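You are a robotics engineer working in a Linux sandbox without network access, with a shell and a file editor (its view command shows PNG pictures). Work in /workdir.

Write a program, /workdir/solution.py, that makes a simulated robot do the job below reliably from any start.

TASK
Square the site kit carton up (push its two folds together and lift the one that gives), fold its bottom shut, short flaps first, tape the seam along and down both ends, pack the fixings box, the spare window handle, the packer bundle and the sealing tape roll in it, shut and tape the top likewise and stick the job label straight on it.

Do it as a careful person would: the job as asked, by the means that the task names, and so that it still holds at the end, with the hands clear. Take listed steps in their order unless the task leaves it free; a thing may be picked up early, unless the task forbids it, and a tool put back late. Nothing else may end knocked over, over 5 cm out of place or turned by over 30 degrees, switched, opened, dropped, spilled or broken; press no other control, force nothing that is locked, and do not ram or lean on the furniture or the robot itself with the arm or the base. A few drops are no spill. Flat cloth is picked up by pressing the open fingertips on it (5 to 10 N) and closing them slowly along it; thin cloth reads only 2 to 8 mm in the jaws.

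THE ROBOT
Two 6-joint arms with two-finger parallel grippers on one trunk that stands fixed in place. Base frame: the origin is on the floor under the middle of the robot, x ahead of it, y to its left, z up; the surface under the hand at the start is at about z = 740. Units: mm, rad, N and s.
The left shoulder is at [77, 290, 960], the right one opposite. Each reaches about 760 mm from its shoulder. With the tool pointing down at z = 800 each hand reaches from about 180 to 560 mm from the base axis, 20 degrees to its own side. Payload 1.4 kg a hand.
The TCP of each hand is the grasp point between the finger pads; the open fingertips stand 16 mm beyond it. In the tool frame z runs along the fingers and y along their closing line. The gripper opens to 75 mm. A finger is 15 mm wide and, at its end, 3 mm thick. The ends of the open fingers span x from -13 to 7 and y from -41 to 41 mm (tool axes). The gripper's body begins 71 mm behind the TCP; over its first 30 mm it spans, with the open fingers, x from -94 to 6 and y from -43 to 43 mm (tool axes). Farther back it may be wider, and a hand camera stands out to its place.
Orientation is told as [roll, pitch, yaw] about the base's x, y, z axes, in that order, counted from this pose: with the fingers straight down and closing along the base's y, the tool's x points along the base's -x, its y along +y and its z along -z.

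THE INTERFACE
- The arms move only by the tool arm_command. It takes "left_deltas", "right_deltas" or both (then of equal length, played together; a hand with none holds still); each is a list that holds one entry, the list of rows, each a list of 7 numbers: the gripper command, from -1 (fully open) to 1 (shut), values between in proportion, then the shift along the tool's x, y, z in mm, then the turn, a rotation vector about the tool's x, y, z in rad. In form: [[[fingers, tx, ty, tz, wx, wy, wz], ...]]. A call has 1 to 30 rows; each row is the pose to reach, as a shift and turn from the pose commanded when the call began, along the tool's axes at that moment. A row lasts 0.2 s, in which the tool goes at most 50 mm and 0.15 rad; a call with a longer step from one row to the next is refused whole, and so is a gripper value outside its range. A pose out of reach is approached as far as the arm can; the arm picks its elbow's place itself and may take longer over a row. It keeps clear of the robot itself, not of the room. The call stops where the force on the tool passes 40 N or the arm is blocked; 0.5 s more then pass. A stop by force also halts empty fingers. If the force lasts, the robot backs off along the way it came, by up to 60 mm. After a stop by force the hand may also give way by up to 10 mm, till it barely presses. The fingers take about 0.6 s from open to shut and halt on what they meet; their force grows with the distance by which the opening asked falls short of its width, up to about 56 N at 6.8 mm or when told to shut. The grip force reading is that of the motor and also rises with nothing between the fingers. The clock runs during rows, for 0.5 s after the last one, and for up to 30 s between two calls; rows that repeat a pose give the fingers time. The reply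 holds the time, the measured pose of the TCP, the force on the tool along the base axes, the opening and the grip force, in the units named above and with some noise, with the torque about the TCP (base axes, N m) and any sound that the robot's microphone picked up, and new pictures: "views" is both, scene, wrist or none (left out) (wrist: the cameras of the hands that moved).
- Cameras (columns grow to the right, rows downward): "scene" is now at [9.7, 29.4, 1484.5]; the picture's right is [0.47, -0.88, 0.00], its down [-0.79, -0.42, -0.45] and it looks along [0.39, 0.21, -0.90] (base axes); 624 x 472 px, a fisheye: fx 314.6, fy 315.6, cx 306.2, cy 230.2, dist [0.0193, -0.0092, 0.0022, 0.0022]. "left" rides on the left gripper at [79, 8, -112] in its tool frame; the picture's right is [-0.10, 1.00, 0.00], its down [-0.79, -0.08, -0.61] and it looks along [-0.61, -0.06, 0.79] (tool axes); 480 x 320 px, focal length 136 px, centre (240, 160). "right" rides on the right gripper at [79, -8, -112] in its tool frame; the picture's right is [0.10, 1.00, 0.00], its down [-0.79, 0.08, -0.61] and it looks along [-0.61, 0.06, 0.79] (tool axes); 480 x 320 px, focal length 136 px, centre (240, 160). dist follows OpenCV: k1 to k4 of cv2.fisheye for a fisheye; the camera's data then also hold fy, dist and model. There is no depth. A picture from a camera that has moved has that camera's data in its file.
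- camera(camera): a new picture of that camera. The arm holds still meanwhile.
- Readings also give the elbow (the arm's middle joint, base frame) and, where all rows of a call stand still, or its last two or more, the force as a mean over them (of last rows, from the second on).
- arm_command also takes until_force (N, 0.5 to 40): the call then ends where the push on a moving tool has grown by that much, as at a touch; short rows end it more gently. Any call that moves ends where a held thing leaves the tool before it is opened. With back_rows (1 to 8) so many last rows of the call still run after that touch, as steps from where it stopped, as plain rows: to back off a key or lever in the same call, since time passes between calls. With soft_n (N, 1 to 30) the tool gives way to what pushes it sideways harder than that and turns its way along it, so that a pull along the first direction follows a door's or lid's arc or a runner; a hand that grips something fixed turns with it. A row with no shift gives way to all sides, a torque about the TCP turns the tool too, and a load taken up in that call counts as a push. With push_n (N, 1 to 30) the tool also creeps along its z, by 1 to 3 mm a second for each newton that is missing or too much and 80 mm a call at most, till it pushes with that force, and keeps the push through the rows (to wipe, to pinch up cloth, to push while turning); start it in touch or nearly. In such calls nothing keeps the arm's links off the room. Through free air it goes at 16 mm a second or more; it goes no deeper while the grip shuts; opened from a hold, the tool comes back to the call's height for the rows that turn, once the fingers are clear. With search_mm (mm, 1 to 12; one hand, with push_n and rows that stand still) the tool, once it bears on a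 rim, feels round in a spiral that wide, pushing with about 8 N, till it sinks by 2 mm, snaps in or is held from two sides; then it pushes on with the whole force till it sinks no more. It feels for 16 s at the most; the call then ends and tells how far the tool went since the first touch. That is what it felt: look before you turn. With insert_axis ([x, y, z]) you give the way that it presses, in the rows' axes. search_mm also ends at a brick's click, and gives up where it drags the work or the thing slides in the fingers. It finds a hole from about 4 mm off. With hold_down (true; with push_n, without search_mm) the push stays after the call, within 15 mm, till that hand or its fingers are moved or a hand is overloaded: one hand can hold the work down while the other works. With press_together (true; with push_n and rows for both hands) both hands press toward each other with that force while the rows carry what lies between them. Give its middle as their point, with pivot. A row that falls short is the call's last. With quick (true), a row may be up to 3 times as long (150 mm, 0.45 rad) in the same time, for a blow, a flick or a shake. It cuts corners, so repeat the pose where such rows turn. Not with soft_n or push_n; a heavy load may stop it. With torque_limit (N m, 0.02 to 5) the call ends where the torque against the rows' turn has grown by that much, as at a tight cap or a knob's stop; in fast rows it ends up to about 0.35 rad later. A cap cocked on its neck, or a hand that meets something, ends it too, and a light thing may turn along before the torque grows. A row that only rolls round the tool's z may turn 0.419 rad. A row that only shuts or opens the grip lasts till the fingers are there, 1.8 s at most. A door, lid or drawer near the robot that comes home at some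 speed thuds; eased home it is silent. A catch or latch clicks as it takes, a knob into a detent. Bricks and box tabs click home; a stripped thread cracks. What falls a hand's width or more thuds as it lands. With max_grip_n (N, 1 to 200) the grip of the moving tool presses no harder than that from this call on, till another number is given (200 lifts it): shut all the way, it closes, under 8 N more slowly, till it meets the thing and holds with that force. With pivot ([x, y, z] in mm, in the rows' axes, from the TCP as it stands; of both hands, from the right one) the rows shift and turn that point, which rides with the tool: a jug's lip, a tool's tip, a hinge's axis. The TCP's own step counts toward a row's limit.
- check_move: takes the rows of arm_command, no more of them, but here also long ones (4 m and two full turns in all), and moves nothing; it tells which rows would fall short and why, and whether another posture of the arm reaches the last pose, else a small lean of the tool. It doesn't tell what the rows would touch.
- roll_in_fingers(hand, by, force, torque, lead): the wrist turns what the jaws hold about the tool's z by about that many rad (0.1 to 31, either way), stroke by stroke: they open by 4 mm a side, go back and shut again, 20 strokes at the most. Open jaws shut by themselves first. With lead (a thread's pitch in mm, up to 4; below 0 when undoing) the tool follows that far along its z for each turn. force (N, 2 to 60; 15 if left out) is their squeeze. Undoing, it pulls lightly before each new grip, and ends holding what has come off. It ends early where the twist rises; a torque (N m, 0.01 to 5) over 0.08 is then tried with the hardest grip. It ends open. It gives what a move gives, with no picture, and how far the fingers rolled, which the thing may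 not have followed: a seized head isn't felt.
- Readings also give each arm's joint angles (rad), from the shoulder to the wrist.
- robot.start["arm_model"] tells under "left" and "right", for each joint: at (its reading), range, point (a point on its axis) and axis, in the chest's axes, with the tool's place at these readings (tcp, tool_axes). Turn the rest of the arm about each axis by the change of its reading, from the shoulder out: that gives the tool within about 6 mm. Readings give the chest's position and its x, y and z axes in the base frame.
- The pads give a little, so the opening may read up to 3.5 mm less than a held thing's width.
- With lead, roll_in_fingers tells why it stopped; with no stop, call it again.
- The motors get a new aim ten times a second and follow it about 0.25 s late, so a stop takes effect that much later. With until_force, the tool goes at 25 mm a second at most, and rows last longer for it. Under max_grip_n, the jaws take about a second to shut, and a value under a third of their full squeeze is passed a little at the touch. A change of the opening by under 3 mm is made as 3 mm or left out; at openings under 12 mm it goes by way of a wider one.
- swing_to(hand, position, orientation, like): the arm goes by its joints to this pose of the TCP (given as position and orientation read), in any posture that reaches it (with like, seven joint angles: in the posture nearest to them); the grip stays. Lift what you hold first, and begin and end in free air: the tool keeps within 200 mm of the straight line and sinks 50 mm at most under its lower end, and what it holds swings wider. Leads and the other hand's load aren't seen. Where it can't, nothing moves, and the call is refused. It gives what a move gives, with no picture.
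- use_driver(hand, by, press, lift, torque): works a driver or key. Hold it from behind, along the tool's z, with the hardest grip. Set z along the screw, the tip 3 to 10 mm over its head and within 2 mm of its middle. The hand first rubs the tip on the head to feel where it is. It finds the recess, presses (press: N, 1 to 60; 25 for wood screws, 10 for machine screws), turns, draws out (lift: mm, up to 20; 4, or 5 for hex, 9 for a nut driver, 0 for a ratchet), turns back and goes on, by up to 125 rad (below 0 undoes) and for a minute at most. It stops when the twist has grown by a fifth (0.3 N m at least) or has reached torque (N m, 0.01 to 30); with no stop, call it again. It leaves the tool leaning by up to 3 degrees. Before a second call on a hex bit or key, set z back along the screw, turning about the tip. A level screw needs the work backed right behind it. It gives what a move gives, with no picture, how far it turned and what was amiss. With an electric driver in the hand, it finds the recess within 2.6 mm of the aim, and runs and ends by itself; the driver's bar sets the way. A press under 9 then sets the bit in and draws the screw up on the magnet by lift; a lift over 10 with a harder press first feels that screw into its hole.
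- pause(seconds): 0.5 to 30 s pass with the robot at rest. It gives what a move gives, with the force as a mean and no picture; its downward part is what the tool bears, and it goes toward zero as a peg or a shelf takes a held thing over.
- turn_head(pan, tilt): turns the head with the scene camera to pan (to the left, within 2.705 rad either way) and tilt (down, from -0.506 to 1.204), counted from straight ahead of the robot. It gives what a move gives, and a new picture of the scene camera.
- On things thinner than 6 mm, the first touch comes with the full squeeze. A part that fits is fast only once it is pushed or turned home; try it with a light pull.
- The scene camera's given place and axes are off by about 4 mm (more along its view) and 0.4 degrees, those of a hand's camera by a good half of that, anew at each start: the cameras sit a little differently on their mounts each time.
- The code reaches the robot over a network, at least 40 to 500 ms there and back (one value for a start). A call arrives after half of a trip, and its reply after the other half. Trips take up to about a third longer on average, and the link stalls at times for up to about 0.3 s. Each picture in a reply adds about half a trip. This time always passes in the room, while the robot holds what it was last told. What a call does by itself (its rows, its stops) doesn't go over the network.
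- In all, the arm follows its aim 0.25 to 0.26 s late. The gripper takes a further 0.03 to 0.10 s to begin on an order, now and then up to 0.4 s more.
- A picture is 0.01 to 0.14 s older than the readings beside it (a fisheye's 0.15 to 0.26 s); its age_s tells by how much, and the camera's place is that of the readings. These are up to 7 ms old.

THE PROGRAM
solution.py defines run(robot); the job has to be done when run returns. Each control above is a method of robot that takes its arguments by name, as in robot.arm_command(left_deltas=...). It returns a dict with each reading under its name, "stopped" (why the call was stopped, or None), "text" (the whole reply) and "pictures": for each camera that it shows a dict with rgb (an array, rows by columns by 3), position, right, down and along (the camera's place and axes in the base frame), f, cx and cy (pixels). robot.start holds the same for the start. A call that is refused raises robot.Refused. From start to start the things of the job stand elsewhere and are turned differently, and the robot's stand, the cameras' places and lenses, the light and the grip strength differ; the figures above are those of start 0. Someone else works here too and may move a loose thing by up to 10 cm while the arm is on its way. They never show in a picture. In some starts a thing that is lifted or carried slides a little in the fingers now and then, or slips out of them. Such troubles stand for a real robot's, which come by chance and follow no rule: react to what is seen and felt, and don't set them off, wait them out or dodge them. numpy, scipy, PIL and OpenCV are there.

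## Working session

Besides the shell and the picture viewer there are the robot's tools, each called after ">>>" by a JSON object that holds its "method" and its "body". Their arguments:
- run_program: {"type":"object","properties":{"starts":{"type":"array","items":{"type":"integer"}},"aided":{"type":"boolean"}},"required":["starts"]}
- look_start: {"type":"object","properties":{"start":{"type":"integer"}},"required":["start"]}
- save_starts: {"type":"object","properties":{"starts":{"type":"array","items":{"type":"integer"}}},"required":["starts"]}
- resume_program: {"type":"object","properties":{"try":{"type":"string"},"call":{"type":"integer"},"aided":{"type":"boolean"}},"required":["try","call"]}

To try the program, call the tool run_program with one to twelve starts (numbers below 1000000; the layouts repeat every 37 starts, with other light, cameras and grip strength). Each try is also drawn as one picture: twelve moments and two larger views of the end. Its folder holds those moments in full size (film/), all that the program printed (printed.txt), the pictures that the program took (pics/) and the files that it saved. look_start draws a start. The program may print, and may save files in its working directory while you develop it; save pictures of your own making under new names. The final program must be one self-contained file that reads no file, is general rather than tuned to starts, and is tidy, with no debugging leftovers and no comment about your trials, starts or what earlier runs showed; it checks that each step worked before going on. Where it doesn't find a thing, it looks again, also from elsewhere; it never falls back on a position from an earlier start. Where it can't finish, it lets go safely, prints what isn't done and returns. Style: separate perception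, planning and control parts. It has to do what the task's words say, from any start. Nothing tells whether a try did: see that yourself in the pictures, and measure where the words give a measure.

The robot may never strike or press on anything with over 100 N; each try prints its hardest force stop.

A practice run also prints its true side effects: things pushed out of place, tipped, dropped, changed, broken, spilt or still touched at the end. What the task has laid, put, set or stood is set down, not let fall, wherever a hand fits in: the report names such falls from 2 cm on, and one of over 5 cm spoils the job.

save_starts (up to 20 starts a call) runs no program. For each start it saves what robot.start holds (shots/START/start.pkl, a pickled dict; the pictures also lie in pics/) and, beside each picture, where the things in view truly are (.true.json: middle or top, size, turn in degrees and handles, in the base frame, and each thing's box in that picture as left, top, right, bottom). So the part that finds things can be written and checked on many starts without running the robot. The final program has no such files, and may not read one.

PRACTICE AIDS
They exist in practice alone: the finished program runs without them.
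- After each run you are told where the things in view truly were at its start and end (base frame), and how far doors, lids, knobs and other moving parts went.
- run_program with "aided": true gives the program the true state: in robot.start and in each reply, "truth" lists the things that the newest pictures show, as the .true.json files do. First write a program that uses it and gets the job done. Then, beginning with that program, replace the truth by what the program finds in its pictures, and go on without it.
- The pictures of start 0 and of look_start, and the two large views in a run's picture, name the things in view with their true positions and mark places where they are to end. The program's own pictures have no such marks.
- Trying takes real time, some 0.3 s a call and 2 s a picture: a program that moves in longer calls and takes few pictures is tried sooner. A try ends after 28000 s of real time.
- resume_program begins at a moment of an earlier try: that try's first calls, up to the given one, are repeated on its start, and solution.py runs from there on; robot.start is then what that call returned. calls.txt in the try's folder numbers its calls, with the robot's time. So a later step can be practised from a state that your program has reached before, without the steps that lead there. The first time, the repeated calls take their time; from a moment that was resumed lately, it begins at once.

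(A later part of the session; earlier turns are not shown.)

```bash
cd /workdir && grep -c . tmp/pl.out; grep -E 'FAIL|LEFT|!!' tmp/pl.out | head -20; tail -5 tmp/pl.out; wc -l prog/*.py solution.py; ps aux | grep python | head
```

```text
3
 0 fr259 F 486,-178,-76 w(0/0) p(0/0) s(0/0) drag 440,-175,-80(3.7) up 405, -20,-90(2.1 52/24) T >F420, -40,-19(2.6) t(0/0)459,-575, 40(1.2) E >450, -60,-12(1.8) end 420, -40,-12(1.6) upr 405, -40,-20(1.6) P >360,   0,-20(1.0) 1.0 f(18/0) 1.0 w(18/0) 0.6 p(40/0) 1.1 s(0/0) S >450, -40,-24(1.0) T t(0/0) L l -30(1.2) t 1 0 0 0 1 0 9 1 0 0
 1 fr207 F 480, -70,-103 f(0/0) w(0/0) p(0/0) s(0/0) drag 400, -75,-90(3.7) up 405, -20,-90(1.1 52/24) T >F420, -40,-19(3.5) t(0/0)482,-525, 47(2.2) E >450, -60,-12(1.8) end 420, -40,-12(1.6) upr 405, -40,-20(1.6) P >360,   0,-20(1.0) 1.0 f(18/0) 1.0 w(18/0) 1.0 p(40/0) 1.0 s(0/0) S >450, -40,-24(1.0) T >405,   0, -7(2.2) t(0/0) L >405,  20,-25(2.0) l -45(1.5) t 1 1 0 0 1 0 13 1 4 1
 2 fr258 F 486,-290,-106 f(0/0) w(0/0) pR(31/9) s(0/0) drag 440,-225,-90(2.3) up 405, -20,-90(2.4 52/24) T >F420, -40,-19(1.9) t(0/0)408,-625, 32(2.1) E >405, -20,  0(1.5) end 420,   0,  0(1.2) upr 390,   0,-20(1.3) P 0.6 f(9/0) 1.0 w(18/0) 0.7 p(40/0) 1.1 s(0/0) S T >435, -60,-19(1.2) t(0/0) L >375,-120,-25(1.4) l -60(1.0) t 2 1 0 0 1 1 0 1 0 3
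    41 prog/00_head.py
   158 prog/10_geometry.py
   170 prog/20_arm.py
   170 prog/30_things.py
   433 prog/40_camera.py
   363 prog/45_moves.py
   650 prog/50_plan.py
   271 prog/60_control.py
   374 prog/65_skills.py
   516 prog/70_job.py
    64 prog/90_dev.py
    33 prog/95_exp.py
  3245 solution.py
  6488 total
agent    23827  0.0  0.0   4320  2636 ?        S    18:02   0:00 grep python
```

```bash
cd /workdir && cat prog/70_job.py
```

```text
# --------------------------------------------------------------------------------------
# The job
# --------------------------------------------------------------------------------------

Held = namedtuple("Held", "thing grasp")  # the thing as it lay before it was picked up


class Workshop:
    """Keeps track of the things, and handles them: it looks, plans, moves and checks."""

    def __init__(self, robot):
        self.arms = Arms(robot)
        self.eyes = Eyes(robot, self.arms)
        self.skills = Skills(self.arms)
        self.bench = None
        self.things = {}  # what lies or stands on the bench, by name
        self.held = {}  # by hand
        self.maybe = []  # what else the carton may have become
        self.lost = []  # things that have slipped or been moved, and are yet to be found
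        self.doubted = None  # what last seemed moved; if a clear view finds it unmoved, that counts
        self.homes = {}  # where each thing was first picked up, by name
        self.shunned = []  # spots of the carton at which the present step has kept going wrong
        self.packed = []

    @property
    def plan(self):
        return Planner(self.bench, self.things, self.shunned)

    def others(self, *names):
        return [thing for name, thing in self.things.items() if name not in names]

    def boxes(self, *names):
        return boxes_of(self.others(*names)) + bench_top()

    def seek(self, expected, picture, anywhere=False):
        """Finds a thing: as it should be, near there, in other shapes, anywhere on the bench, and
        with the head turned. The farther it has to go, the less it asks of the fit."""
        def tries():
            if not anywhere:
                yield 0.78, find(picture, expected, others, 0)
                yield 0.76, find(picture, shapes, others, 130, kind in GRIPS)
            for pan, enough in ((None, 0.62), (0.3, 0.5), (-0.6, 0.5)):
                yield enough, find(self.eyes.head(pan) if pan else picture, middle, others, 660, True)

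        kind, best = expected[0].kind, Choice(0.0, None)
        shapes = expected if anywhere else expected + reshaped(expected[-1])
        others = self.others(kind.name)
        middle = [thing.moved(thing.spot._replace(x=self.bench.spot.x - 80, y=self.bench.spot.y))
                  for thing in shapes]
        for enough, found in tries():
            best = found if found.merit > best.merit + 0.05 else best
            if best.merit >= enough - 0.15 * (kind in GRIPS):
                break
        if best.option is None:
            raise Unseen(kind.name)
        return best.option

    def survey(self):
        for hand in SIDE:
            self.arms.swing(hand, resting(hand))
        self.bench = self.eyes.find_bench()
        picture = self.eyes.head()
        back = Thing(LEAFLET, self.bench.spot._replace(x=self.bench.spot.x + BENCH_DEPTH / 3))
        self.things[LEAFLET.name] = search(picture, back, [], 250, LEAFLET.yaws)[0]
        for kind in (LYING, GUN, FEEDER, *CONTENTS):
            unplaced = Thing(kind, self.bench.spot, (2.0,) if kind is LYING else ())
            self.things[kind.name] = self.seek([unplaced], picture, anywhere=True)
        if slots_favour(picture, self.things["carton"]) < 0:
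            self.things["carton"] = turned_round(self.things["carton"])

    def calibrate(self):
        for hand in SIDE:
            sightings = []
            for pose in viewpoints(hand):
                self.arms.travel(hand, pose, self.boxes())
                sightings.append(self.eyes.sighting(hand))
            self.arms.rest(self.boxes())
            calibration, fit = fit_hand(hand, sightings, [self.bench, *self.others()])
            note('cal',hand,fit.support,fit.points,fit.values[:6]*1000,fit.values[6:9])
            expect(fit.support > 0.4, f"the {hand} hand's pictures do not agree with the head's")
            self.arms.calibration[hand] = calibration

    def look(self, name="carton"):
        """Finds one thing for sure and the others as far as they show, with the arms out of sight."""
        self.arms.rest(self.boxes())
        picture = self.eyes.head()
        expected = [self.things["carton"], *self.maybe]
        carton = self.seek(expected, picture)
        if carton.kind is LYING and (is_flat(carton) or is_square(carton)) and all(
                abs(wrap(carton.spot.yaw - thing.spot.yaw)) > 90 for thing in expected):
            carton = turned_round(carton)
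        self.things["carton"], self.maybe = carton, []
        for thing in self.lost[:]:
            with contextlib.suppress(Unseen):
                self.find_again(thing, picture)
                self.lost.remove(thing)
        if any(thing.kind.name == name for thing in self.lost):
            raise Unseen(name)
        for thing in self.others("carton", LEAFLET.name):
            others = self.others(thing.kind.name)
            found, fit = refine([picture], thing, others)
            if thing.kind.name == name:
                found = self.seek([thing], picture)
            elif fit.points < 30 or fit.support < 0.6:
                found = fit.points >= 30 and find(picture, [thing], others, 130, True).option
            self.things[thing.kind.name] = found or thing
        note('look',[(n[:4],np.array(t.spot).round().tolist()) for n,t in self.things.items()])
        return self.things.get(name)

    def find_again(self, thing, picture):
        """A thing that was lost over the open carton and doesn't lie beside it is in it."""
        carton = self.things["carton"]
        if carton.kind is UPRIGHT and thing.kind in CONTENTS and gap_on_bench(*(
                each.boxes()[0] for each in (carton, thing))) < 0:
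            beside = find(picture, [thing], self.others(thing.kind.name), 220, True)
            if beside.merit < 0.65:
                self.packed.append(thing.kind)
                return
        self.things[thing.kind.name] = self.seek([thing], picture)

    def confirm(self, thing, hand=None):
        """Checks that a thing has not been moved while the hands came. With a hand's camera,
        it gives the thing as that hand has to meet it."""
        others = self.others(thing.kind.name)
        if hand:
            found, fit = refine([self.eyes.wrist(hand)], thing, others)
            note('confirm',thing.kind.name,hand,np.array(found.spot)-thing.spot,fit.support,fit.points)
            if fits(fit) and apart(found.spot, thing.spot) < 18:
                return found
        cleared = self.doubted and self.doubted.kind is thing.kind and near(self.doubted.spot, thing.spot, 3, 2)
        if not cleared and (has_moved(self.eyes.head(), thing, others)
                            or hand and fit.support < 0.3 and fit.points > 30):
            self.doubted = thing
            if thing.kind.name != "carton":
                self.lost.append(thing)
            raise Trouble(f"the {thing.kind.name} has been moved")
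        return thing

    def track(self, carton, leeway=0.0):
        """Where the carton is that the hands hold shut, if it is seen to have slid by over a leeway."""
        picture, shut = self.eyes.head(), [carton._replace(angles=SHUT)]
        found = first_good((find(picture, shut, self.others("carton"), radius) for radius in (0, 50)), 0.7)
        if found.merit > 0.7 and not near(found.option.spot, carton.spot, leeway, leeway / 3):
            note('slid',np.array(found.option.spot)-carton.spot)
            self.things["carton"] = carton = carton.moved(found.option.spot)
        return carton

    def approach(self, aims, opening=0.0):
        self.arms.fingers(**dict.fromkeys(aims, opening))
        for hand, aim in aims.items():
            self.arms.travel(hand, aim.pose, self.boxes())

    def take(self, hand, thing, grasp):
        self.approach({hand: Aim(above(compose(thing.frame, grasp), HOVER))}, jaws_for(thing.kind, grasp))
        seen = self.confirm(thing, hand)
        self.homes.setdefault(thing.kind.name, thing.spot)
        self.skills.grip(hand, seen, grasp)
        return seen

    def pick(self, hand, thing, grasp):
        self.held[hand] = Held(self.take(hand, thing, grasp), grasp)
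        del self.things[thing.kind.name]
        self.skills.lift(hand, HOVER)
        expect(self.skills.holds(hand), f"the {thing.kind.name} has slipped")

    def put(self, hand, target):
        thing, grasp = self.held[hand]
        pose = compose(target, grasp)
        self.arms.travel(hand, above(pose, 45), self.boxes())
        self.skills.set_down(hand, pose, 45)
        self.things[thing.kind.name] = thing.moved(spot_of(target))
        del self.held[hand]

    def move_thing(self, way):
        """Carries out a drag or a transfer."""
        name = way.thing.kind.name
        if isinstance(way, Drag):
            self.approach({press.hand: pressing_on(press, way.thing.spot, 40) for press in way.presses})
            self.confirm(way.thing)
            self.things[name] = way.thing.moved(way.spot)
            self.maybe = [way.thing] if name == "carton" else []
            self.skills.drag(way)
        elif is_slid(way.thing.kind, way.grasp):
            gun = self.take(way.hand, way.thing, way.grasp)
            self.things[name] = gun.moved(spot_of(way.target))
            self.skills.slide(way.hand, gun, way.grasp, spot_of(way.target))
        else:
            self.pick(way.hand, way.thing, way.grasp)
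            self.put(way.hand, way.target)

    def shift(self, choice):
        hold, landed = choice.option_or("no hold is found for the carton")
        note('shift',choice.merit,np.array(landed.spot),hold[-2:])
        carton = self.things["carton"]
        if isinstance(hold, FlapHold):
            self.approach({"left": by_the_flap(hold, 0, 55)}, 44.0)
        else:
            self.approach({hand: beside(hand, hold) for hand in SIDE})
        self.confirm(carton)
        self.things["carton"], self.maybe = landed, [carton]
        if isinstance(hold, FlapHold):
            self.skills.move_by_the_flap(hold)
        else:
            self.skills.shift(hold)

    def bring(self, spot_for):
        """Carries the standing carton until it is where a planner's method wants it.
        After a near miss it aims off by as much."""
        aimed = None
        for _ in range(5):
            carton = self.look()
            spot = spot_for(self.plan, carton)
            if spot == carton.spot:
                return carton
            if aimed and near(carton.spot, aimed, 20, 7) and near(carton.spot, spot, 20, 7):
                spot = Spot(*np.add(spot, aimed) - carton.spot)
            self.shift(self.plan.carry(carton, spot))
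            aimed = self.things["carton"].spot
        raise Trouble("the carton does not get to its place")

    def withdraw(self):
        """Stops pushing, puts back what the hands hold, and takes them clear of wherever the carton may be."""
        self.arms.relax()
        if self.held:
            self.arms.wait(2.5)  # jaws that have lost a thing take a while to shut
        boxes = boxes_of(self.others() + self.maybe)
        for hand in list(self.held):
            if not self.skills.holds(hand):
                thing, grasp = self.held.pop(hand)
                self.arms.load[hand] = NOTHING
                self.lost.append(thing.moved(spot_of(compose(self.arms.pose(hand), seen_from(grasp, BASE)))))
        for hand in SIDE:
            if hand not in self.held and 1 < self.arms.opening(hand) and self.arms.asked[hand] == 0:
                self.skills.let_go(hand, 20)
            if gap_to_boxes(self.arms.balls(hand), boxes) < 12:
                self.arms.back_off(hand)
        for hand in sorted(SIDE, key=self.held.__contains__):
            if hand in self.held:
                self.put(hand, self.held[hand].thing.frame)
            self.arms.rest(self.boxes() + boxes_of(self.maybe), [hand])


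class Job(Workshop):
    """The steps of the job. Each starts from what it sees, so that it can be tried again."""

    def __init__(self, robot):
        super().__init__(robot)
        self.pinch = None  # how the label is held

    def prepare(self):
        self.survey()
        self.calibrate()

    def make_room(self):
        for _ in range(10):
            self.look()
            way = self.plan.clearing()
            if way is None:
                return
            self.move_thing(way)

    def square(self):
        for _ in range(7):
            lying = self.look()
            spot = self.plan.squaring_spot(lying) if lying.kind is LYING else lying.spot
            if spot != lying.spot:
                self.move_thing(self.plan.drag(lying, spot).option_or("the carton can't be dragged"))
            elif is_square(lying):
                return lying
            else:
                self.approach({hand: before_fold(hand, lying) for hand in SIDE})
                self.confirm(lying)
                self.things["carton"], self.maybe = lying._replace(angles=(90.0,)), [lying]
                self.skills.open_up(lying)
        raise Trouble("the carton does not stay square")

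    def turn_bottom_up(self):
        for _ in range(4):
            carton = self.square()
            if carton.kind is UPSIDE_DOWN:
                return
            self.shift(self.plan.stand_up(carton))
        raise Trouble("the carton does not stand up")

    def turn_upright(self):
        for _ in range(7):
            carton = self.look()
            if carton.kind is UPRIGHT:
                return
            self.shift(self.plan.tip_upright(carton) if carton.kind is ON_END else self.plan.tip_on_end(carton))
        raise Trouble("the carton does not turn over")

    def fold_short_flaps(self):
        carton = self.bring(Planner.folding_spot)
        self.approach({hand: on_short_flap(hand, carton, 0, gap=22) for hand in SIDE})
        carton = self.confirm(carton)
        self.maybe = [carton._replace(angles=(85.0, 85.0, *carton.angles[2:]))]
        angles = np.linspace(0, OVERBEND[carton.kind], 13)
        expect(self.skills.bend_flaps(on_short_flap, carton, angles, 30), "the short flaps do not go down")
        self.things["carton"] = self.maybe.pop()

    def crease(self, carton, side):
        def start():
            return carton.angles[2 if side > 0 else 3]

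        crease = self.plan.crease(carton, side).option_or("a long flap is out of reach")
        self.approach({crease.hand: creasing(crease, carton, start(), 55)}, 44.0)
        carton = self.confirm(carton)
        rests = (CREASE_REST, carton.angles[3]) if side > 0 else (carton.angles[2], CREASE_REST)
        self.things["carton"] = carton._replace(angles=(*carton.angles[:2], *rests))
        self.skills.crease(crease, carton, start())

    def fold_long_flaps(self):
        if min(self.look().angles[:2]) < 70:
            self.fold_short_flaps()
        carton = self.bring(Planner.taping_spot)
        for side in uncreased(carton):
            self.crease(carton, side)
            carton = self.look()
        start = min(carton.angles[2:])
        self.approach({hand: on_long_flap(hand, carton, start, gap=25) for hand in SIDE})
        carton = self.confirm(carton)
        if not self.skills.bend_flaps(on_long_flap, carton, np.linspace(start, 90, 7), 10):
            self.things["carton"] = carton._replace(angles=(60.0, 60.0, *carton.angles[2:]))
            raise Trouble("the long flaps do not go down")
        self.things["carton"] = carton._replace(angles=(88.0, 88.0, LONG_FLAP_REST, LONG_FLAP_REST))

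    def lay_gun_to_hand(self):
        for enough in (0.8, 0.5, 0.5, 0.2):
            gun = self.look(GUN.name)
            if self.plan.to_hand(gun) > enough:
                return gun
            self.move_thing(self.plan.gun_to_hand().option_or("the tape gun is out of reach"))
        raise Trouble("the tape gun can't be laid to hand")

    def taped(self):
        carton = self.look()
        seam, end = tape_share(self.eyes.head(), carton)
        note('taped',seam,end,np.array(carton.angles))
        return min(carton.angles) > 75 and seam > 0.8 and end > 0.5

    def tape(self):
        if not self.taped():
            self.run_the_gun_over()
            self.withdraw()
            expect(self.taped(), "the tape does not lie along the seam and down the end")

    def run_the_gun_over(self):
        if min(self.things["carton"].angles) < 38:
            self.fold_long_flaps()
        self.lay_gun_to_hand()
        carton = self.bring(Planner.taping_spot)
        self.pick("right", self.things[GUN.name], TAPING_GRASP)
        self.approach({"left": astride_seam(carton, 70)}, WIDE_OPEN)
        carton = self.confirm(carton)
        expect(self.skills.hold_shut(carton, astride_seam) < 20, "the flaps do not stay down")
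        carton = self.track(carton)
        taping = Taping(self.arms, carton)
        taping.find_carton(self.boxes())
        taping.up_the_far_end()
        taping.over_the_far_edge()
        self.skills.follow({"left": [astride_seam(carton, 0), astride_seam(carton, 35)]})
        self.arms.fingers(left=0.0)
        self.skills.follow({"left": [beside_seam(carton, 45)]}, 12)
        self.skills.hold_shut(carton, beside_seam)
        taping.carton = carton = self.track(carton, 8)
        taping.down_the_near_end(taping.along_the_seam())
        self.things["carton"], self.maybe = carton._replace(angles=SHUT), [carton]
        expect(taping.cut(), "the tape is not cut")
        self.skills.follow({"left": [beside_seam(carton), beside_seam(carton, 50)]})
        self.arms.rest(self.boxes(), ["left"])

    def get_at(self, kind):
        """Slides the carton aside to move a thing that it may hide or crowd, and back again."""
        self.bring(Planner.spot_aside)
        thing = self.look(kind.name)
        self.move_thing(self.plan.storing(thing).option_or(f"the {kind.name} is out of reach"))
        self.bring(Planner.packing_spot)

    def put_in(self, way):
        carton, kind, height = self.things["carton"], way.thing.kind, OVER_FLAPS - way.target.p[2]
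        self.pick(way.hand, way.thing, way.grasp)
        self.arms.travel(way.hand, above(compose(way.target, way.grasp), height), self.boxes())
        frame, berth = self.confirm(carton).frame, seen_from(carton.frame, way.target)
        self.skills.set_down(way.hand, compose(compose(frame, berth), way.grasp), height,
                             BERTHS[kind].aside * frame.R[:, 1])
        del self.held[way.hand]
        self.packed.append(kind)

    def pack(self, kind):
        if not self.packed:
            self.bring(Planner.packing_spot)
        for _ in range(4):
            way = None
            with contextlib.suppress(Unseen):
                way = self.look(kind.name) and self.plan.packing(kind)
            if kind in self.packed:
                return
            if way is None:
                self.get_at(kind)
            elif way.target.p[2] == TABLE:
                self.move_thing(way)
            else:
                return self.put_in(way)
        raise Trouble(f"the {kind.name} can't be brought into reach")

    def put_gun_back(self):
        for leeway in (28, 34, 38, 42):
            gun = self.look(GUN.name)
            if near(gun.spot, self.homes[GUN.name], leeway, 0.58 * leeway):
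                return
            self.move_thing(self.plan.gun_home(self.homes[GUN.name]).option_or("the tape gun's place is out of reach"))
        raise Trouble("the tape gun is not back in its place")

    def take_label(self):
        carton = self.bring(Planner.labelling_spot)
        pinch = self.plan.labelling(carton).option_or("the label is out of reach")
        feeder = self.look(FEEDER.name)
        self.approach({pinch.hand: pinching(pinch, label_frame(feeder), *LABEL_PEEL[0], back=50)}, 32.0)
        frame = label_frame(self.confirm(feeder))
        self.skills.peel_label(pinch, frame)
        self.approach({pinch.hand: pinching(pinch, compose(rim(carton), pinch.place), *LABEL_LAY[0])})
        left_behind = find_label(self.eyes.head(), frame)[1]
        note('feeder',left_behind.support,left_behind.points)
        expect(left_behind.points < 20 or left_behind.support < 0.6, "the label has stayed on its feeder")
        self.pinch = pinch

    def lay_label(self):
        """The other hand presses the label's far part on before the fingers let its end go."""
        pinch, carton = self.pinch, self.things["carton"]
        if self.arms.asked[pinch.hand] > 0:
            return
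        if self.arms.at_rest(pinch.hand):
            carton = self.look()
            self.approach({pinch.hand: pinching(pinch, compose(rim(carton), pinch.place), *LABEL_LAY[0])})
        target, other = compose(rim(self.confirm(carton)), pinch.place), OTHER[pinch.hand]
        for way in LABEL_LAY:
            self.arms.settle(pinch.hand, pinching(pinch, target, *way), 2, step=4)
        self.approach({other: on_label(other, carton, target, 35, 50)})
        self.skills.press_label(other, carton, target, 35)
        self.skills.let_label_go(pinch, target)
        self.skills.follow({other: [on_label(other, carton, target, 35, 50)]})

    def label_on(self, carton):
        target = compose(rim(carton), self.pinch.place)
        label, fit = find_label(self.eyes.head(), target)
        note('label',np.array(label.spot)-spot_of(target),fit.support,fit.points)
        expect(fits(fit), "the label is not seen on the carton")
        return pose_of(label.spot, target.p[2])

    def press_label_on(self):
        carton, hand = self.look(), OTHER[self.pinch.hand]
        label = self.label_on(carton)
        self.approach({hand: on_label(hand, carton, label, 48, 50)})
        for x in range(48, -49, -16):
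            self.skills.press_label(hand, carton, label, x)
            self.skills.follow({hand: [on_label(hand, carton, label, x, 22)]})
        carton = self.look()
        skew = wrap(spot_of(self.label_on(carton)).yaw - carton.spot.yaw, 180)
        if abs(skew) > 6:
            print(f"The label has stuck {abs(skew):.0f} degrees askew.")

    def steps(self):
        shutting = (("fold the {} short flaps", self.fold_short_flaps),
                    ("fold the {} long flaps", self.fold_long_flaps), ("tape the {}", self.tape))
        return [("find the things", self.prepare),
                ("make room", self.make_room),
                ("square the carton up", self.square),
                ("turn its bottom up", self.turn_bottom_up),
                *((what.format("bottom"), step) for what, step in shutting),
                ("turn it upright", self.turn_upright),
                *(("pack the " + kind.name, functools.partial(self.pack, kind)) for kind in CONTENTS),
                *((what.format("top"), step) for what, step in shutting),
                ("take the label", self.take_label),
                ("lay it on the carton", self.lay_label),
                ("press it on", self.press_label_on),
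                ("put the tape gun back", self.put_gun_back)]

    def attempt(self, step, patience=4):
        """Runs a step, and after a trouble takes the hands clear and runs it again, with the carton
        elsewhere if an arm is hindered twice. What has only slipped is picked up again more often."""
        def mentions(pattern):
            return sum(bool(re.search(pattern, trouble)) for trouble in troubles)

        troubles, self.shunned = [], []
        while True:
            try:
                if troubles:
                    self.withdraw()
                return step()
            except (Trouble, self.arms.robot.Refused) as trouble:
                say('TROUBLE',trouble)
                troubles.append(str(trouble))
                if len(troubles) - 0.6 * mentions("left the tool|has slipped") > patience:
                    raise Trouble(troubles[-1]) from None
                if mentions("free way|falls short|blocked|force|reach|no hold|feels nothing") > 1:
                    self.shunned += [self.things["carton"].spot] if "carton" in self.things else []

    def leave(self):
        """Leaves an unfinished job as tidy as it can be left."""
        for step in (self.withdraw, self.put_gun_back) if GUN.name in self.homes else (self.withdraw,):
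            with contextlib.suppress(Trouble):
                self.attempt(step, 1)


def run(robot):
    job = Job(robot)
    steps = job.steps()
    for n, (_, step) in enumerate(steps):
        try:
            job.attempt(step)
        except Trouble as trouble:
            job.leave()
            print(f"Stopped because {trouble}. Not done:", "; ".join(name for name, _ in steps[n:]))
            return
    print("The carton is packed, taped and labelled.")
```

```bash
cd /workdir && sed -n 1,330p prog/50_plan.py
```

```text
# --------------------------------------------------------------------------------------
# Planning: free ways, places and grasps
# --------------------------------------------------------------------------------------

def boxes_of(things):
    return [box for thing in things for box in thing.boxes()]


def bench_top(leeway=0.0):
    return [block(BASE, (190, -1200, TABLE - 200), (1200, 1200, TABLE - leeway))]


def clearance(hand, q, on_tool, boxes, other_arm=None):
    balls = arm_balls(hand, q, on_tool)
    gaps = [gap_to_boxes(balls, boxes), gap_to_body(hand, balls)]
    if other_arm is not None:
        gaps.append(gap_between_balls(balls, other_arm))
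    return min(gaps)


def route(hand, start, goal, room, margin):
    """Joint angles to pass through from start to goal with so much room to spare, or None."""
    ends = [(q, room(q) - 3) for q in (start, goal)]

    def free(a, b):
        count = int(np.abs(b - a).max() / 0.05) + 2
        for t in sorted(np.linspace(0, 1, count), key=lambda t: abs(t - 0.5)):
            q = a + (b - a) * t
            if room(q) < min(margin, *(gap + 40 * np.abs(q - end).max() for end, gap in ends)):
                return False
        return True

    def drawn_back(q, up, back):
        p, R = forward(hand, q)
        return np.clip(inverse(hand, Pose(p + up * UP - back * R[:, 2], R)), *(LIMITS + (0.05, -0.05)).T)

    if free(start, goal):
        return [goal]
    trees = [[[end]] for end in (start, goal)]
    for tree, end in zip(trees, (start, goal)):
        for up, back in ((50, 0), (0, 50), (120, 0), (60, 80), (200, 40)):
            if free(end, drawn_back(end, up, back)):
                tree.append([end, drawn_back(end, up, back)])
    for out, home in itertools.product(*trees):
        if free(out[-1], home[-1]):
            return out[1:] + home[::-1]
    chance = np.random.default_rng(0)
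    for n in range(500):
        grown, other = trees[n % 2], trees[1 - n % 2]
        q = start + (goal - start) * chance.random() + chance.normal(size=6) * (0.25 + n / 800)
        way = min(grown, key=lambda way: np.linalg.norm(way[-1] - q))
        if joint_margin(q) > 0.05 and free(way[-1], q):
            grown.append(way + [q])
            for back in sorted(other, key=lambda way: np.linalg.norm(way[-1] - q))[:3]:
                if free(q, back[-1]):
                    out, home = (grown[-1], back) if n % 2 == 0 else (back, grown[-1])
                    return out[1:] + home[::-1]
    return None


def viewpoints(hand):
    """Poses above the bench, in postures like those of the work, for calibrating a hand."""
    s = SIDE[hand]
    return [Pose(np.array([x, y * s, z]), about_z(yaw * s) @ about_y(-pitch) @ about_x(-lean * s)
                 @ TOOL_DOWN @ about_z(roll * s))
            for x, y, z, yaw, pitch, lean, roll in ((370, 330, 930, -70, 0, 0, 0),
                                                    (330, 150, 940, -10, -10, 0, 0),
                                                    (420, 60, 930, 10, 10, 45, -15),
                                                    (500, 130, 920, -20, 40, 0, -80),
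                                                    (470, 200, 920, -10, 35, 0, 85))]


SHUT_HAND = hand_balls(0.0)


def merit(paths, boxes=(), on_tool=SHUT_HAND, room=25.0):
    """1 or more if the hands can follow their paths with ease, 0 or less if they can't."""
    postures, least = [], math.inf
    for hand, path in paths.items():
        for aim in path:
            postures.append((hand, inverse(hand, aim.pose)))
            least = min(least, ease(postures[-1][1]))
            if least <= 0:
                return least
    return min(least, *(clearance(hand, q, on_tool, boxes) / room for hand, q in postures))


def choose(options, merits, enough=1.0):
    """The first option whose merits are all enough, else the one whose worst merit is best."""
    best = Choice(0.0, None)
    for option in options:
        worst = math.inf
        for value in merits(option):
            worst = min(worst, value)
            if worst <= best.merit:
                break
        if worst > best.merit:
            best = Choice(worst, option)
        if best.merit >= enough:
            break
    return best


def first_good(choices, enough):
    return choose(choices, lambda choice: [choice.merit], enough).option or Choice(0.0, None)


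def arms_apart(left, right):
    return min(gap_between_balls(*(arm_balls(hand, inverse(hand, aim.pose), SHUT_HAND)
                                   for hand, aim in zip(SIDE, aims))) for aims in zip(left, right))


def joined(*parts):
    return {hand: [aim for paths in parts for aim in paths.get(hand, ())] for hand in SIDE}


def carried(thing, grasp):
    """The balls of a thing as they ride on a tool that holds it."""
    return carried_by(seen_from(grasp, BASE), thing.moved(Spot(0, 0, 0)).balls() - (0, 0, TABLE, 0))


def balance_point(kind, grasp):
    """Where a thing's weight acts, in the axes of a tool that holds it."""
    return seen_from(grasp, Pose(np.array([15.0 * (kind is GUN), 0, 15]), np.eye(3))).p


def droop_under_gun(pose):
    return droop("right", inverse("right", pose), GRIPS[GUN].weight, balance_point(GUN, TAPING_GRASP))


def squared(lying):
    """The carton as it is expected to lie once it is squared."""
    slid = point(lying.frame, -SQUARING_SLIDE * is_flat(lying), 0, 0)
    return Thing(LYING, Spot(*slid[:2], lying.spot.yaw), (90.0,))


def squaring_paths(flat):
    def aim(hand, angle):
        return opening_up(hand, flat.frame, FLAT_FOLDS[hand] - 15 * SIDE[hand] * X * (angle == 0), angle)
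    return both(aim, (0, 30, 60, 100, 143, 106, 112, 119, 127))


def hold_path(hand, hold):
    return ([swinging(hand, hold, share) for share in (0.7, 0, 0.5, 1, 0.3)]
            + [beside(hand, hold), beside(hand, hold, True)])


def fit_hold(hold, boxes):
    """The hold with the pitch that suits each hand best."""
    def merits(hand):
        return lambda pitch: [merit({hand: hold_path(hand, hold._replace(pitches={hand: pitch}))},
                                    boxes, room=15)]

    pitches = {}
    for hand in SIDE:
        tried = (45, 30, 60, 15, 75) if hold.sweep else (65, 50, 80, 35, 95, 20, 110)
        pitches[hand] = choose(tried, merits(hand))
        if pitches[hand].option is None:
            return Choice(0.0, None)
    return Choice(min(choice.merit for choice in pitches.values()),
                  hold._replace(pitches={hand: choice.option for hand, choice in pitches.items()}))


def fit_flap_hold(carton, spot, boxes, drawn=False):
    def merits(hold):
        aims = [by_the_flap(hold, share) for share in (0, 1, 0.35, 0.65, 0.15, 0.5, 0.85)]
        yield 2 * merit({"left": aims + [by_the_flap(hold, 0, 55), by_the_flap(hold, 1, 60)]}, boxes)

    ways = [(1, slant) for slant in (0, 8, 16, 24, 30)] if carton.kind is LYING else [(1, 0), (-1, 0)]
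    return choose((FlapHold(carton, spot, side, turn, slant, drawn) for side, slant in ways
                   for turn in (30, 15, 42, 0, 52)), merits)


def short_flap_paths(carton):
    return both(lambda hand, angle: on_short_flap(hand, carton, angle, gap=20 * (angle == 0)), (0, 70, OVERBEND[carton.kind]))


def long_flap_paths(carton):
    return joined(both(lambda hand, angle: on_long_flap(hand, carton, angle, gap=25 * (angle < 30)), (20, 50, 90)),
                  {"left": [astride_seam(carton, 70), astride_seam(carton), beside_seam(carton)]})


def taping_paths(carton):
    end, top = TO_END + ROLLER_RADIUS, CARD + ROLLER_RADIUS
    return {"right": [with_roller(carton, (x, 0, z), slope) for x, z, slope in (
        (end + 25, top + 15, 85), (end + 25, top - 60, 88), (78, top, 84), (0, top, 60),
        (-55, top, 43), (-end - 20, top, 43), (-end, top - 60, 43), (-end, top - 60, 62))]}


def slope_at_side(carton):
    """The slope at which the gun can be set against the carton's right side, or None."""
    def merits(slope):
        yield merit({"right": [with_roller(carton, (80, -TO_SIDE - ROLLER[2] - gap, z), slope)
                               for gap, z in ((30, 45), (25, -25), (0, -25))]}) - 0.5

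    return choose((85, 75, 65, 50), merits, 0.5).option


def label_paths(pinch, feeder):
    frame = label_frame(feeder)
    return {pinch.hand: [pinching(pinch, frame, *LABEL_PEEL[0], back=50)]
            + [pinching(pinch, frame, *way) for way in LABEL_PEEL[::3]]}


def laying_paths(pinch, carton):
    target, other = compose(rim(carton), pinch.place), OTHER[pinch.hand]
    return {pinch.hand: [pinching(pinch, target, *LABEL_LAY[0]), pinching(pinch, target, *LABEL_LAY[-1]),
                         pinching(pinch, target, *LABEL_LAY[-1], back=55)],
            other: [on_label(other, carton, target, x, 40) for x in (48, -48)]}


Transfer = namedtuple("Transfer", "hand thing grasp target")
Drag = namedtuple("Drag", "presses thing spot")
Shift = namedtuple("Shift", "hold landed")
ACROSS, ASLANT = Spot(410, -20, -90), Spot(400, -20, -60)  # for the first flaps, and on the way there
ALONG = Spot(435, -40, -19)  # for the other flaps and for the tape
SQUARING_SLIDE = 42.0  # how far the left fold gives way while the right one is lifted
OVER_FLAPS = TABLE + TO_SHUT_FACE + TO_FLAP_EDGES + 20


def grip_paths(hand, frame, grasp, height):
    pose = compose(frame, grasp)
    return {hand: [Aim(above(pose, height * share)) for share in (0, 1, 1 / 3, 2 / 3)]}


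def packing_merits(carton):
    for kind in CONTENTS:
        hand, walls = hand_balls(GRIPS[kind].width + 6), open_walls(carton)
        yield choose(itertools.product(grasps(kind), berths(carton, kind)), lambda way: [
            merit(grip_paths("left", way[1], way[0], OVER_FLAPS - way[1].p[2]), walls, hand, 7)]).merit


def crowds(neighbour, thing):
    """Whether it will lie where the fingers have to go when the thing is picked up."""
    if thing.kind not in GRIPS or thing.kind is ROLL and neighbour.kind in CONTENTS:
        return False
    grip = GRIPS[thing.kind]
    middle, half = np.array([grip.xs[0], grip.y, 0.0]), np.array([30, grip.width / 2 + 24, 1])
    return any(gap_on_bench(block(thing.frame, middle - half, middle + half), box) <= 0 for box in neighbour.boxes())


def alike(thing):
    """The thing, turned in each way that it looks the same."""
    step = {ROUND: 20, EITHER_END: 180}.get(thing.kind.yaws, 360)
    return [thing.moved(thing.spot._replace(yaw=thing.spot.yaw + turn)) for turn in range(0, 360, step)]


class Planner:
    """Chooses places, holds and grasps among the things as they were last seen."""

    def __init__(self, bench, things, shunned=()):
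        self.bench, self.things, self.shunned = bench, things, shunned
        self.front, self.left = bench.spot.x - BENCH_DEPTH / 2, bench.spot.y + BENCH_WIDTH / 2

    def boxes(self, *but):
        return boxes_of(thing for name, thing in self.things.items() if name not in but)

    def obstacles(self, *but):
        """What the arms must keep clear of. The label comes off at a touch, so it counts as larger."""
        label = self.things[FEEDER.name].boxes()[-1]
        return self.boxes(*but) + [label._replace(half=label.half + 8)]

    def around(self, *but):
        return self.obstacles(*but) + bench_top(8)

    def grid(self, xs, ys, yaws, first):
        spots = [Spot(*spot) for spot in itertools.product(xs, ys, yaws)]
        return sorted(spots, key=lambda spot: apart(spot, first) + 2 * abs(spot.yaw - first.yaw))

    def standing_room(self, thing, room=30.0, inside=95.0):
        """Merit of a place: well within the bench's edge and clear of the other things."""
        own = thing.boxes()
        gaps = [gap_on_bench(a, b) for a in own for b in self.boxes(thing.kind.name)
                if apart(a.centre, b.centre) < math.hypot(*a.half[:2]) + math.hypot(*b.half[:2]) + 2 * room]
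        if thing.kind in CONTENTS:
            footing = 1 - overhang(self.bench, np.vstack([corners(box) for box in own])).max() / 10
        else:
            footing = ramp(-overhang(self.bench, np.mean([box.centre for box in own], axis=0)), 40, inside)
        return min(footing, min(gaps, default=2 * room) / room)

    def free_to_slide(self, thing, spot):
        way = [thing.moved(between(thing.spot, spot, share)) for share in np.linspace(0, 1, 5)]
        start, *later = (self.standing_room(step, 10) for step in way)
        return min(later) >= min(start, 0.5) - 0.1

    def transfer(self, thing, targets, options, walls=None, hands=tuple(SIDE)):
        """How to take a thing, with one of some grasps, to one of some frames."""
        def placing(target):
            yield merit(grip_paths(hand, target, grasp, OVER_FLAPS - target.p[2] if walls else 45), there, narrow, 7)
            if is_slid(thing.kind, grasp):
                way = [pose_of(between(thing.spot, spot_of(target), share)) for share in np.linspace(0, 1, 9)]
                yield merit({hand: [Aim(compose(frame, grasp)) for frame in way]}, around, narrow, 7)
                yield math.inf if self.free_to_slide(thing, spot_of(target)) else 0.0

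        around = self.around(thing.kind.name)
        there = walls + self.around(thing.kind.name, "carton") if walls else around
        best, narrow = Choice(0.0, None), hand_balls(GRIPS[thing.kind].width + 6)
        for grasp, hand in itertools.product(options, hands):
            wide = hand_balls(jaws_for(thing.kind, grasp) - 2)
            pick = choose(alike(thing), lambda turned: [
                merit(grip_paths(hand, turned.frame, grasp, HOVER), around, wide, 8)])
            if pick.merit > best.merit:
                place = choose(targets, placing)
                if min(pick.merit, place.merit) > best.merit:
                    best = Choice(min(pick.merit, place.merit),
                                  Transfer(hand, pick.option, grasp, place.option))
            if best.merit >= 0.85:
                break
        return best

    def parking(self, thing, spots, suits=lambda parked: True, count=60, room=14.0):
        """A transfer to one of the first few spots that are free and that suit."""
        def free(parked):
            return self.standing_room(parked, room) >= 1 and not any(
                crowds(parked, other) or crowds(other, parked) for other in others)

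        others = [other for other in self.things.values() if other.kind is not thing.kind]
        frames = (parked.frame for parked in map(thing.moved, spots) if free(parked) and suits(parked))
        return self.transfer(thing, list(itertools.islice(frames, count)), grasps(thing.kind, True))

    def facing_left_arm(self, xs, ys, turn=0.0):
        return [Spot(x, y, bearing((x, y, 0) - shoulder("left")) / 2 + turn) for y in ys for x in xs]

    def storing(self, thing):
        """A transfer to the left of where the carton is worked on, from the bench's corner outwards.
        The roll, which might roll off, is rather kept away from the edges."""
        def order(spot):
            near_edge = max(overhang(self.bench, pose_of(spot).p) + 75, 0)
            return 0.6 * spot.x - spot.y + 4 * near_edge * (thing.kind is ROLL)
```

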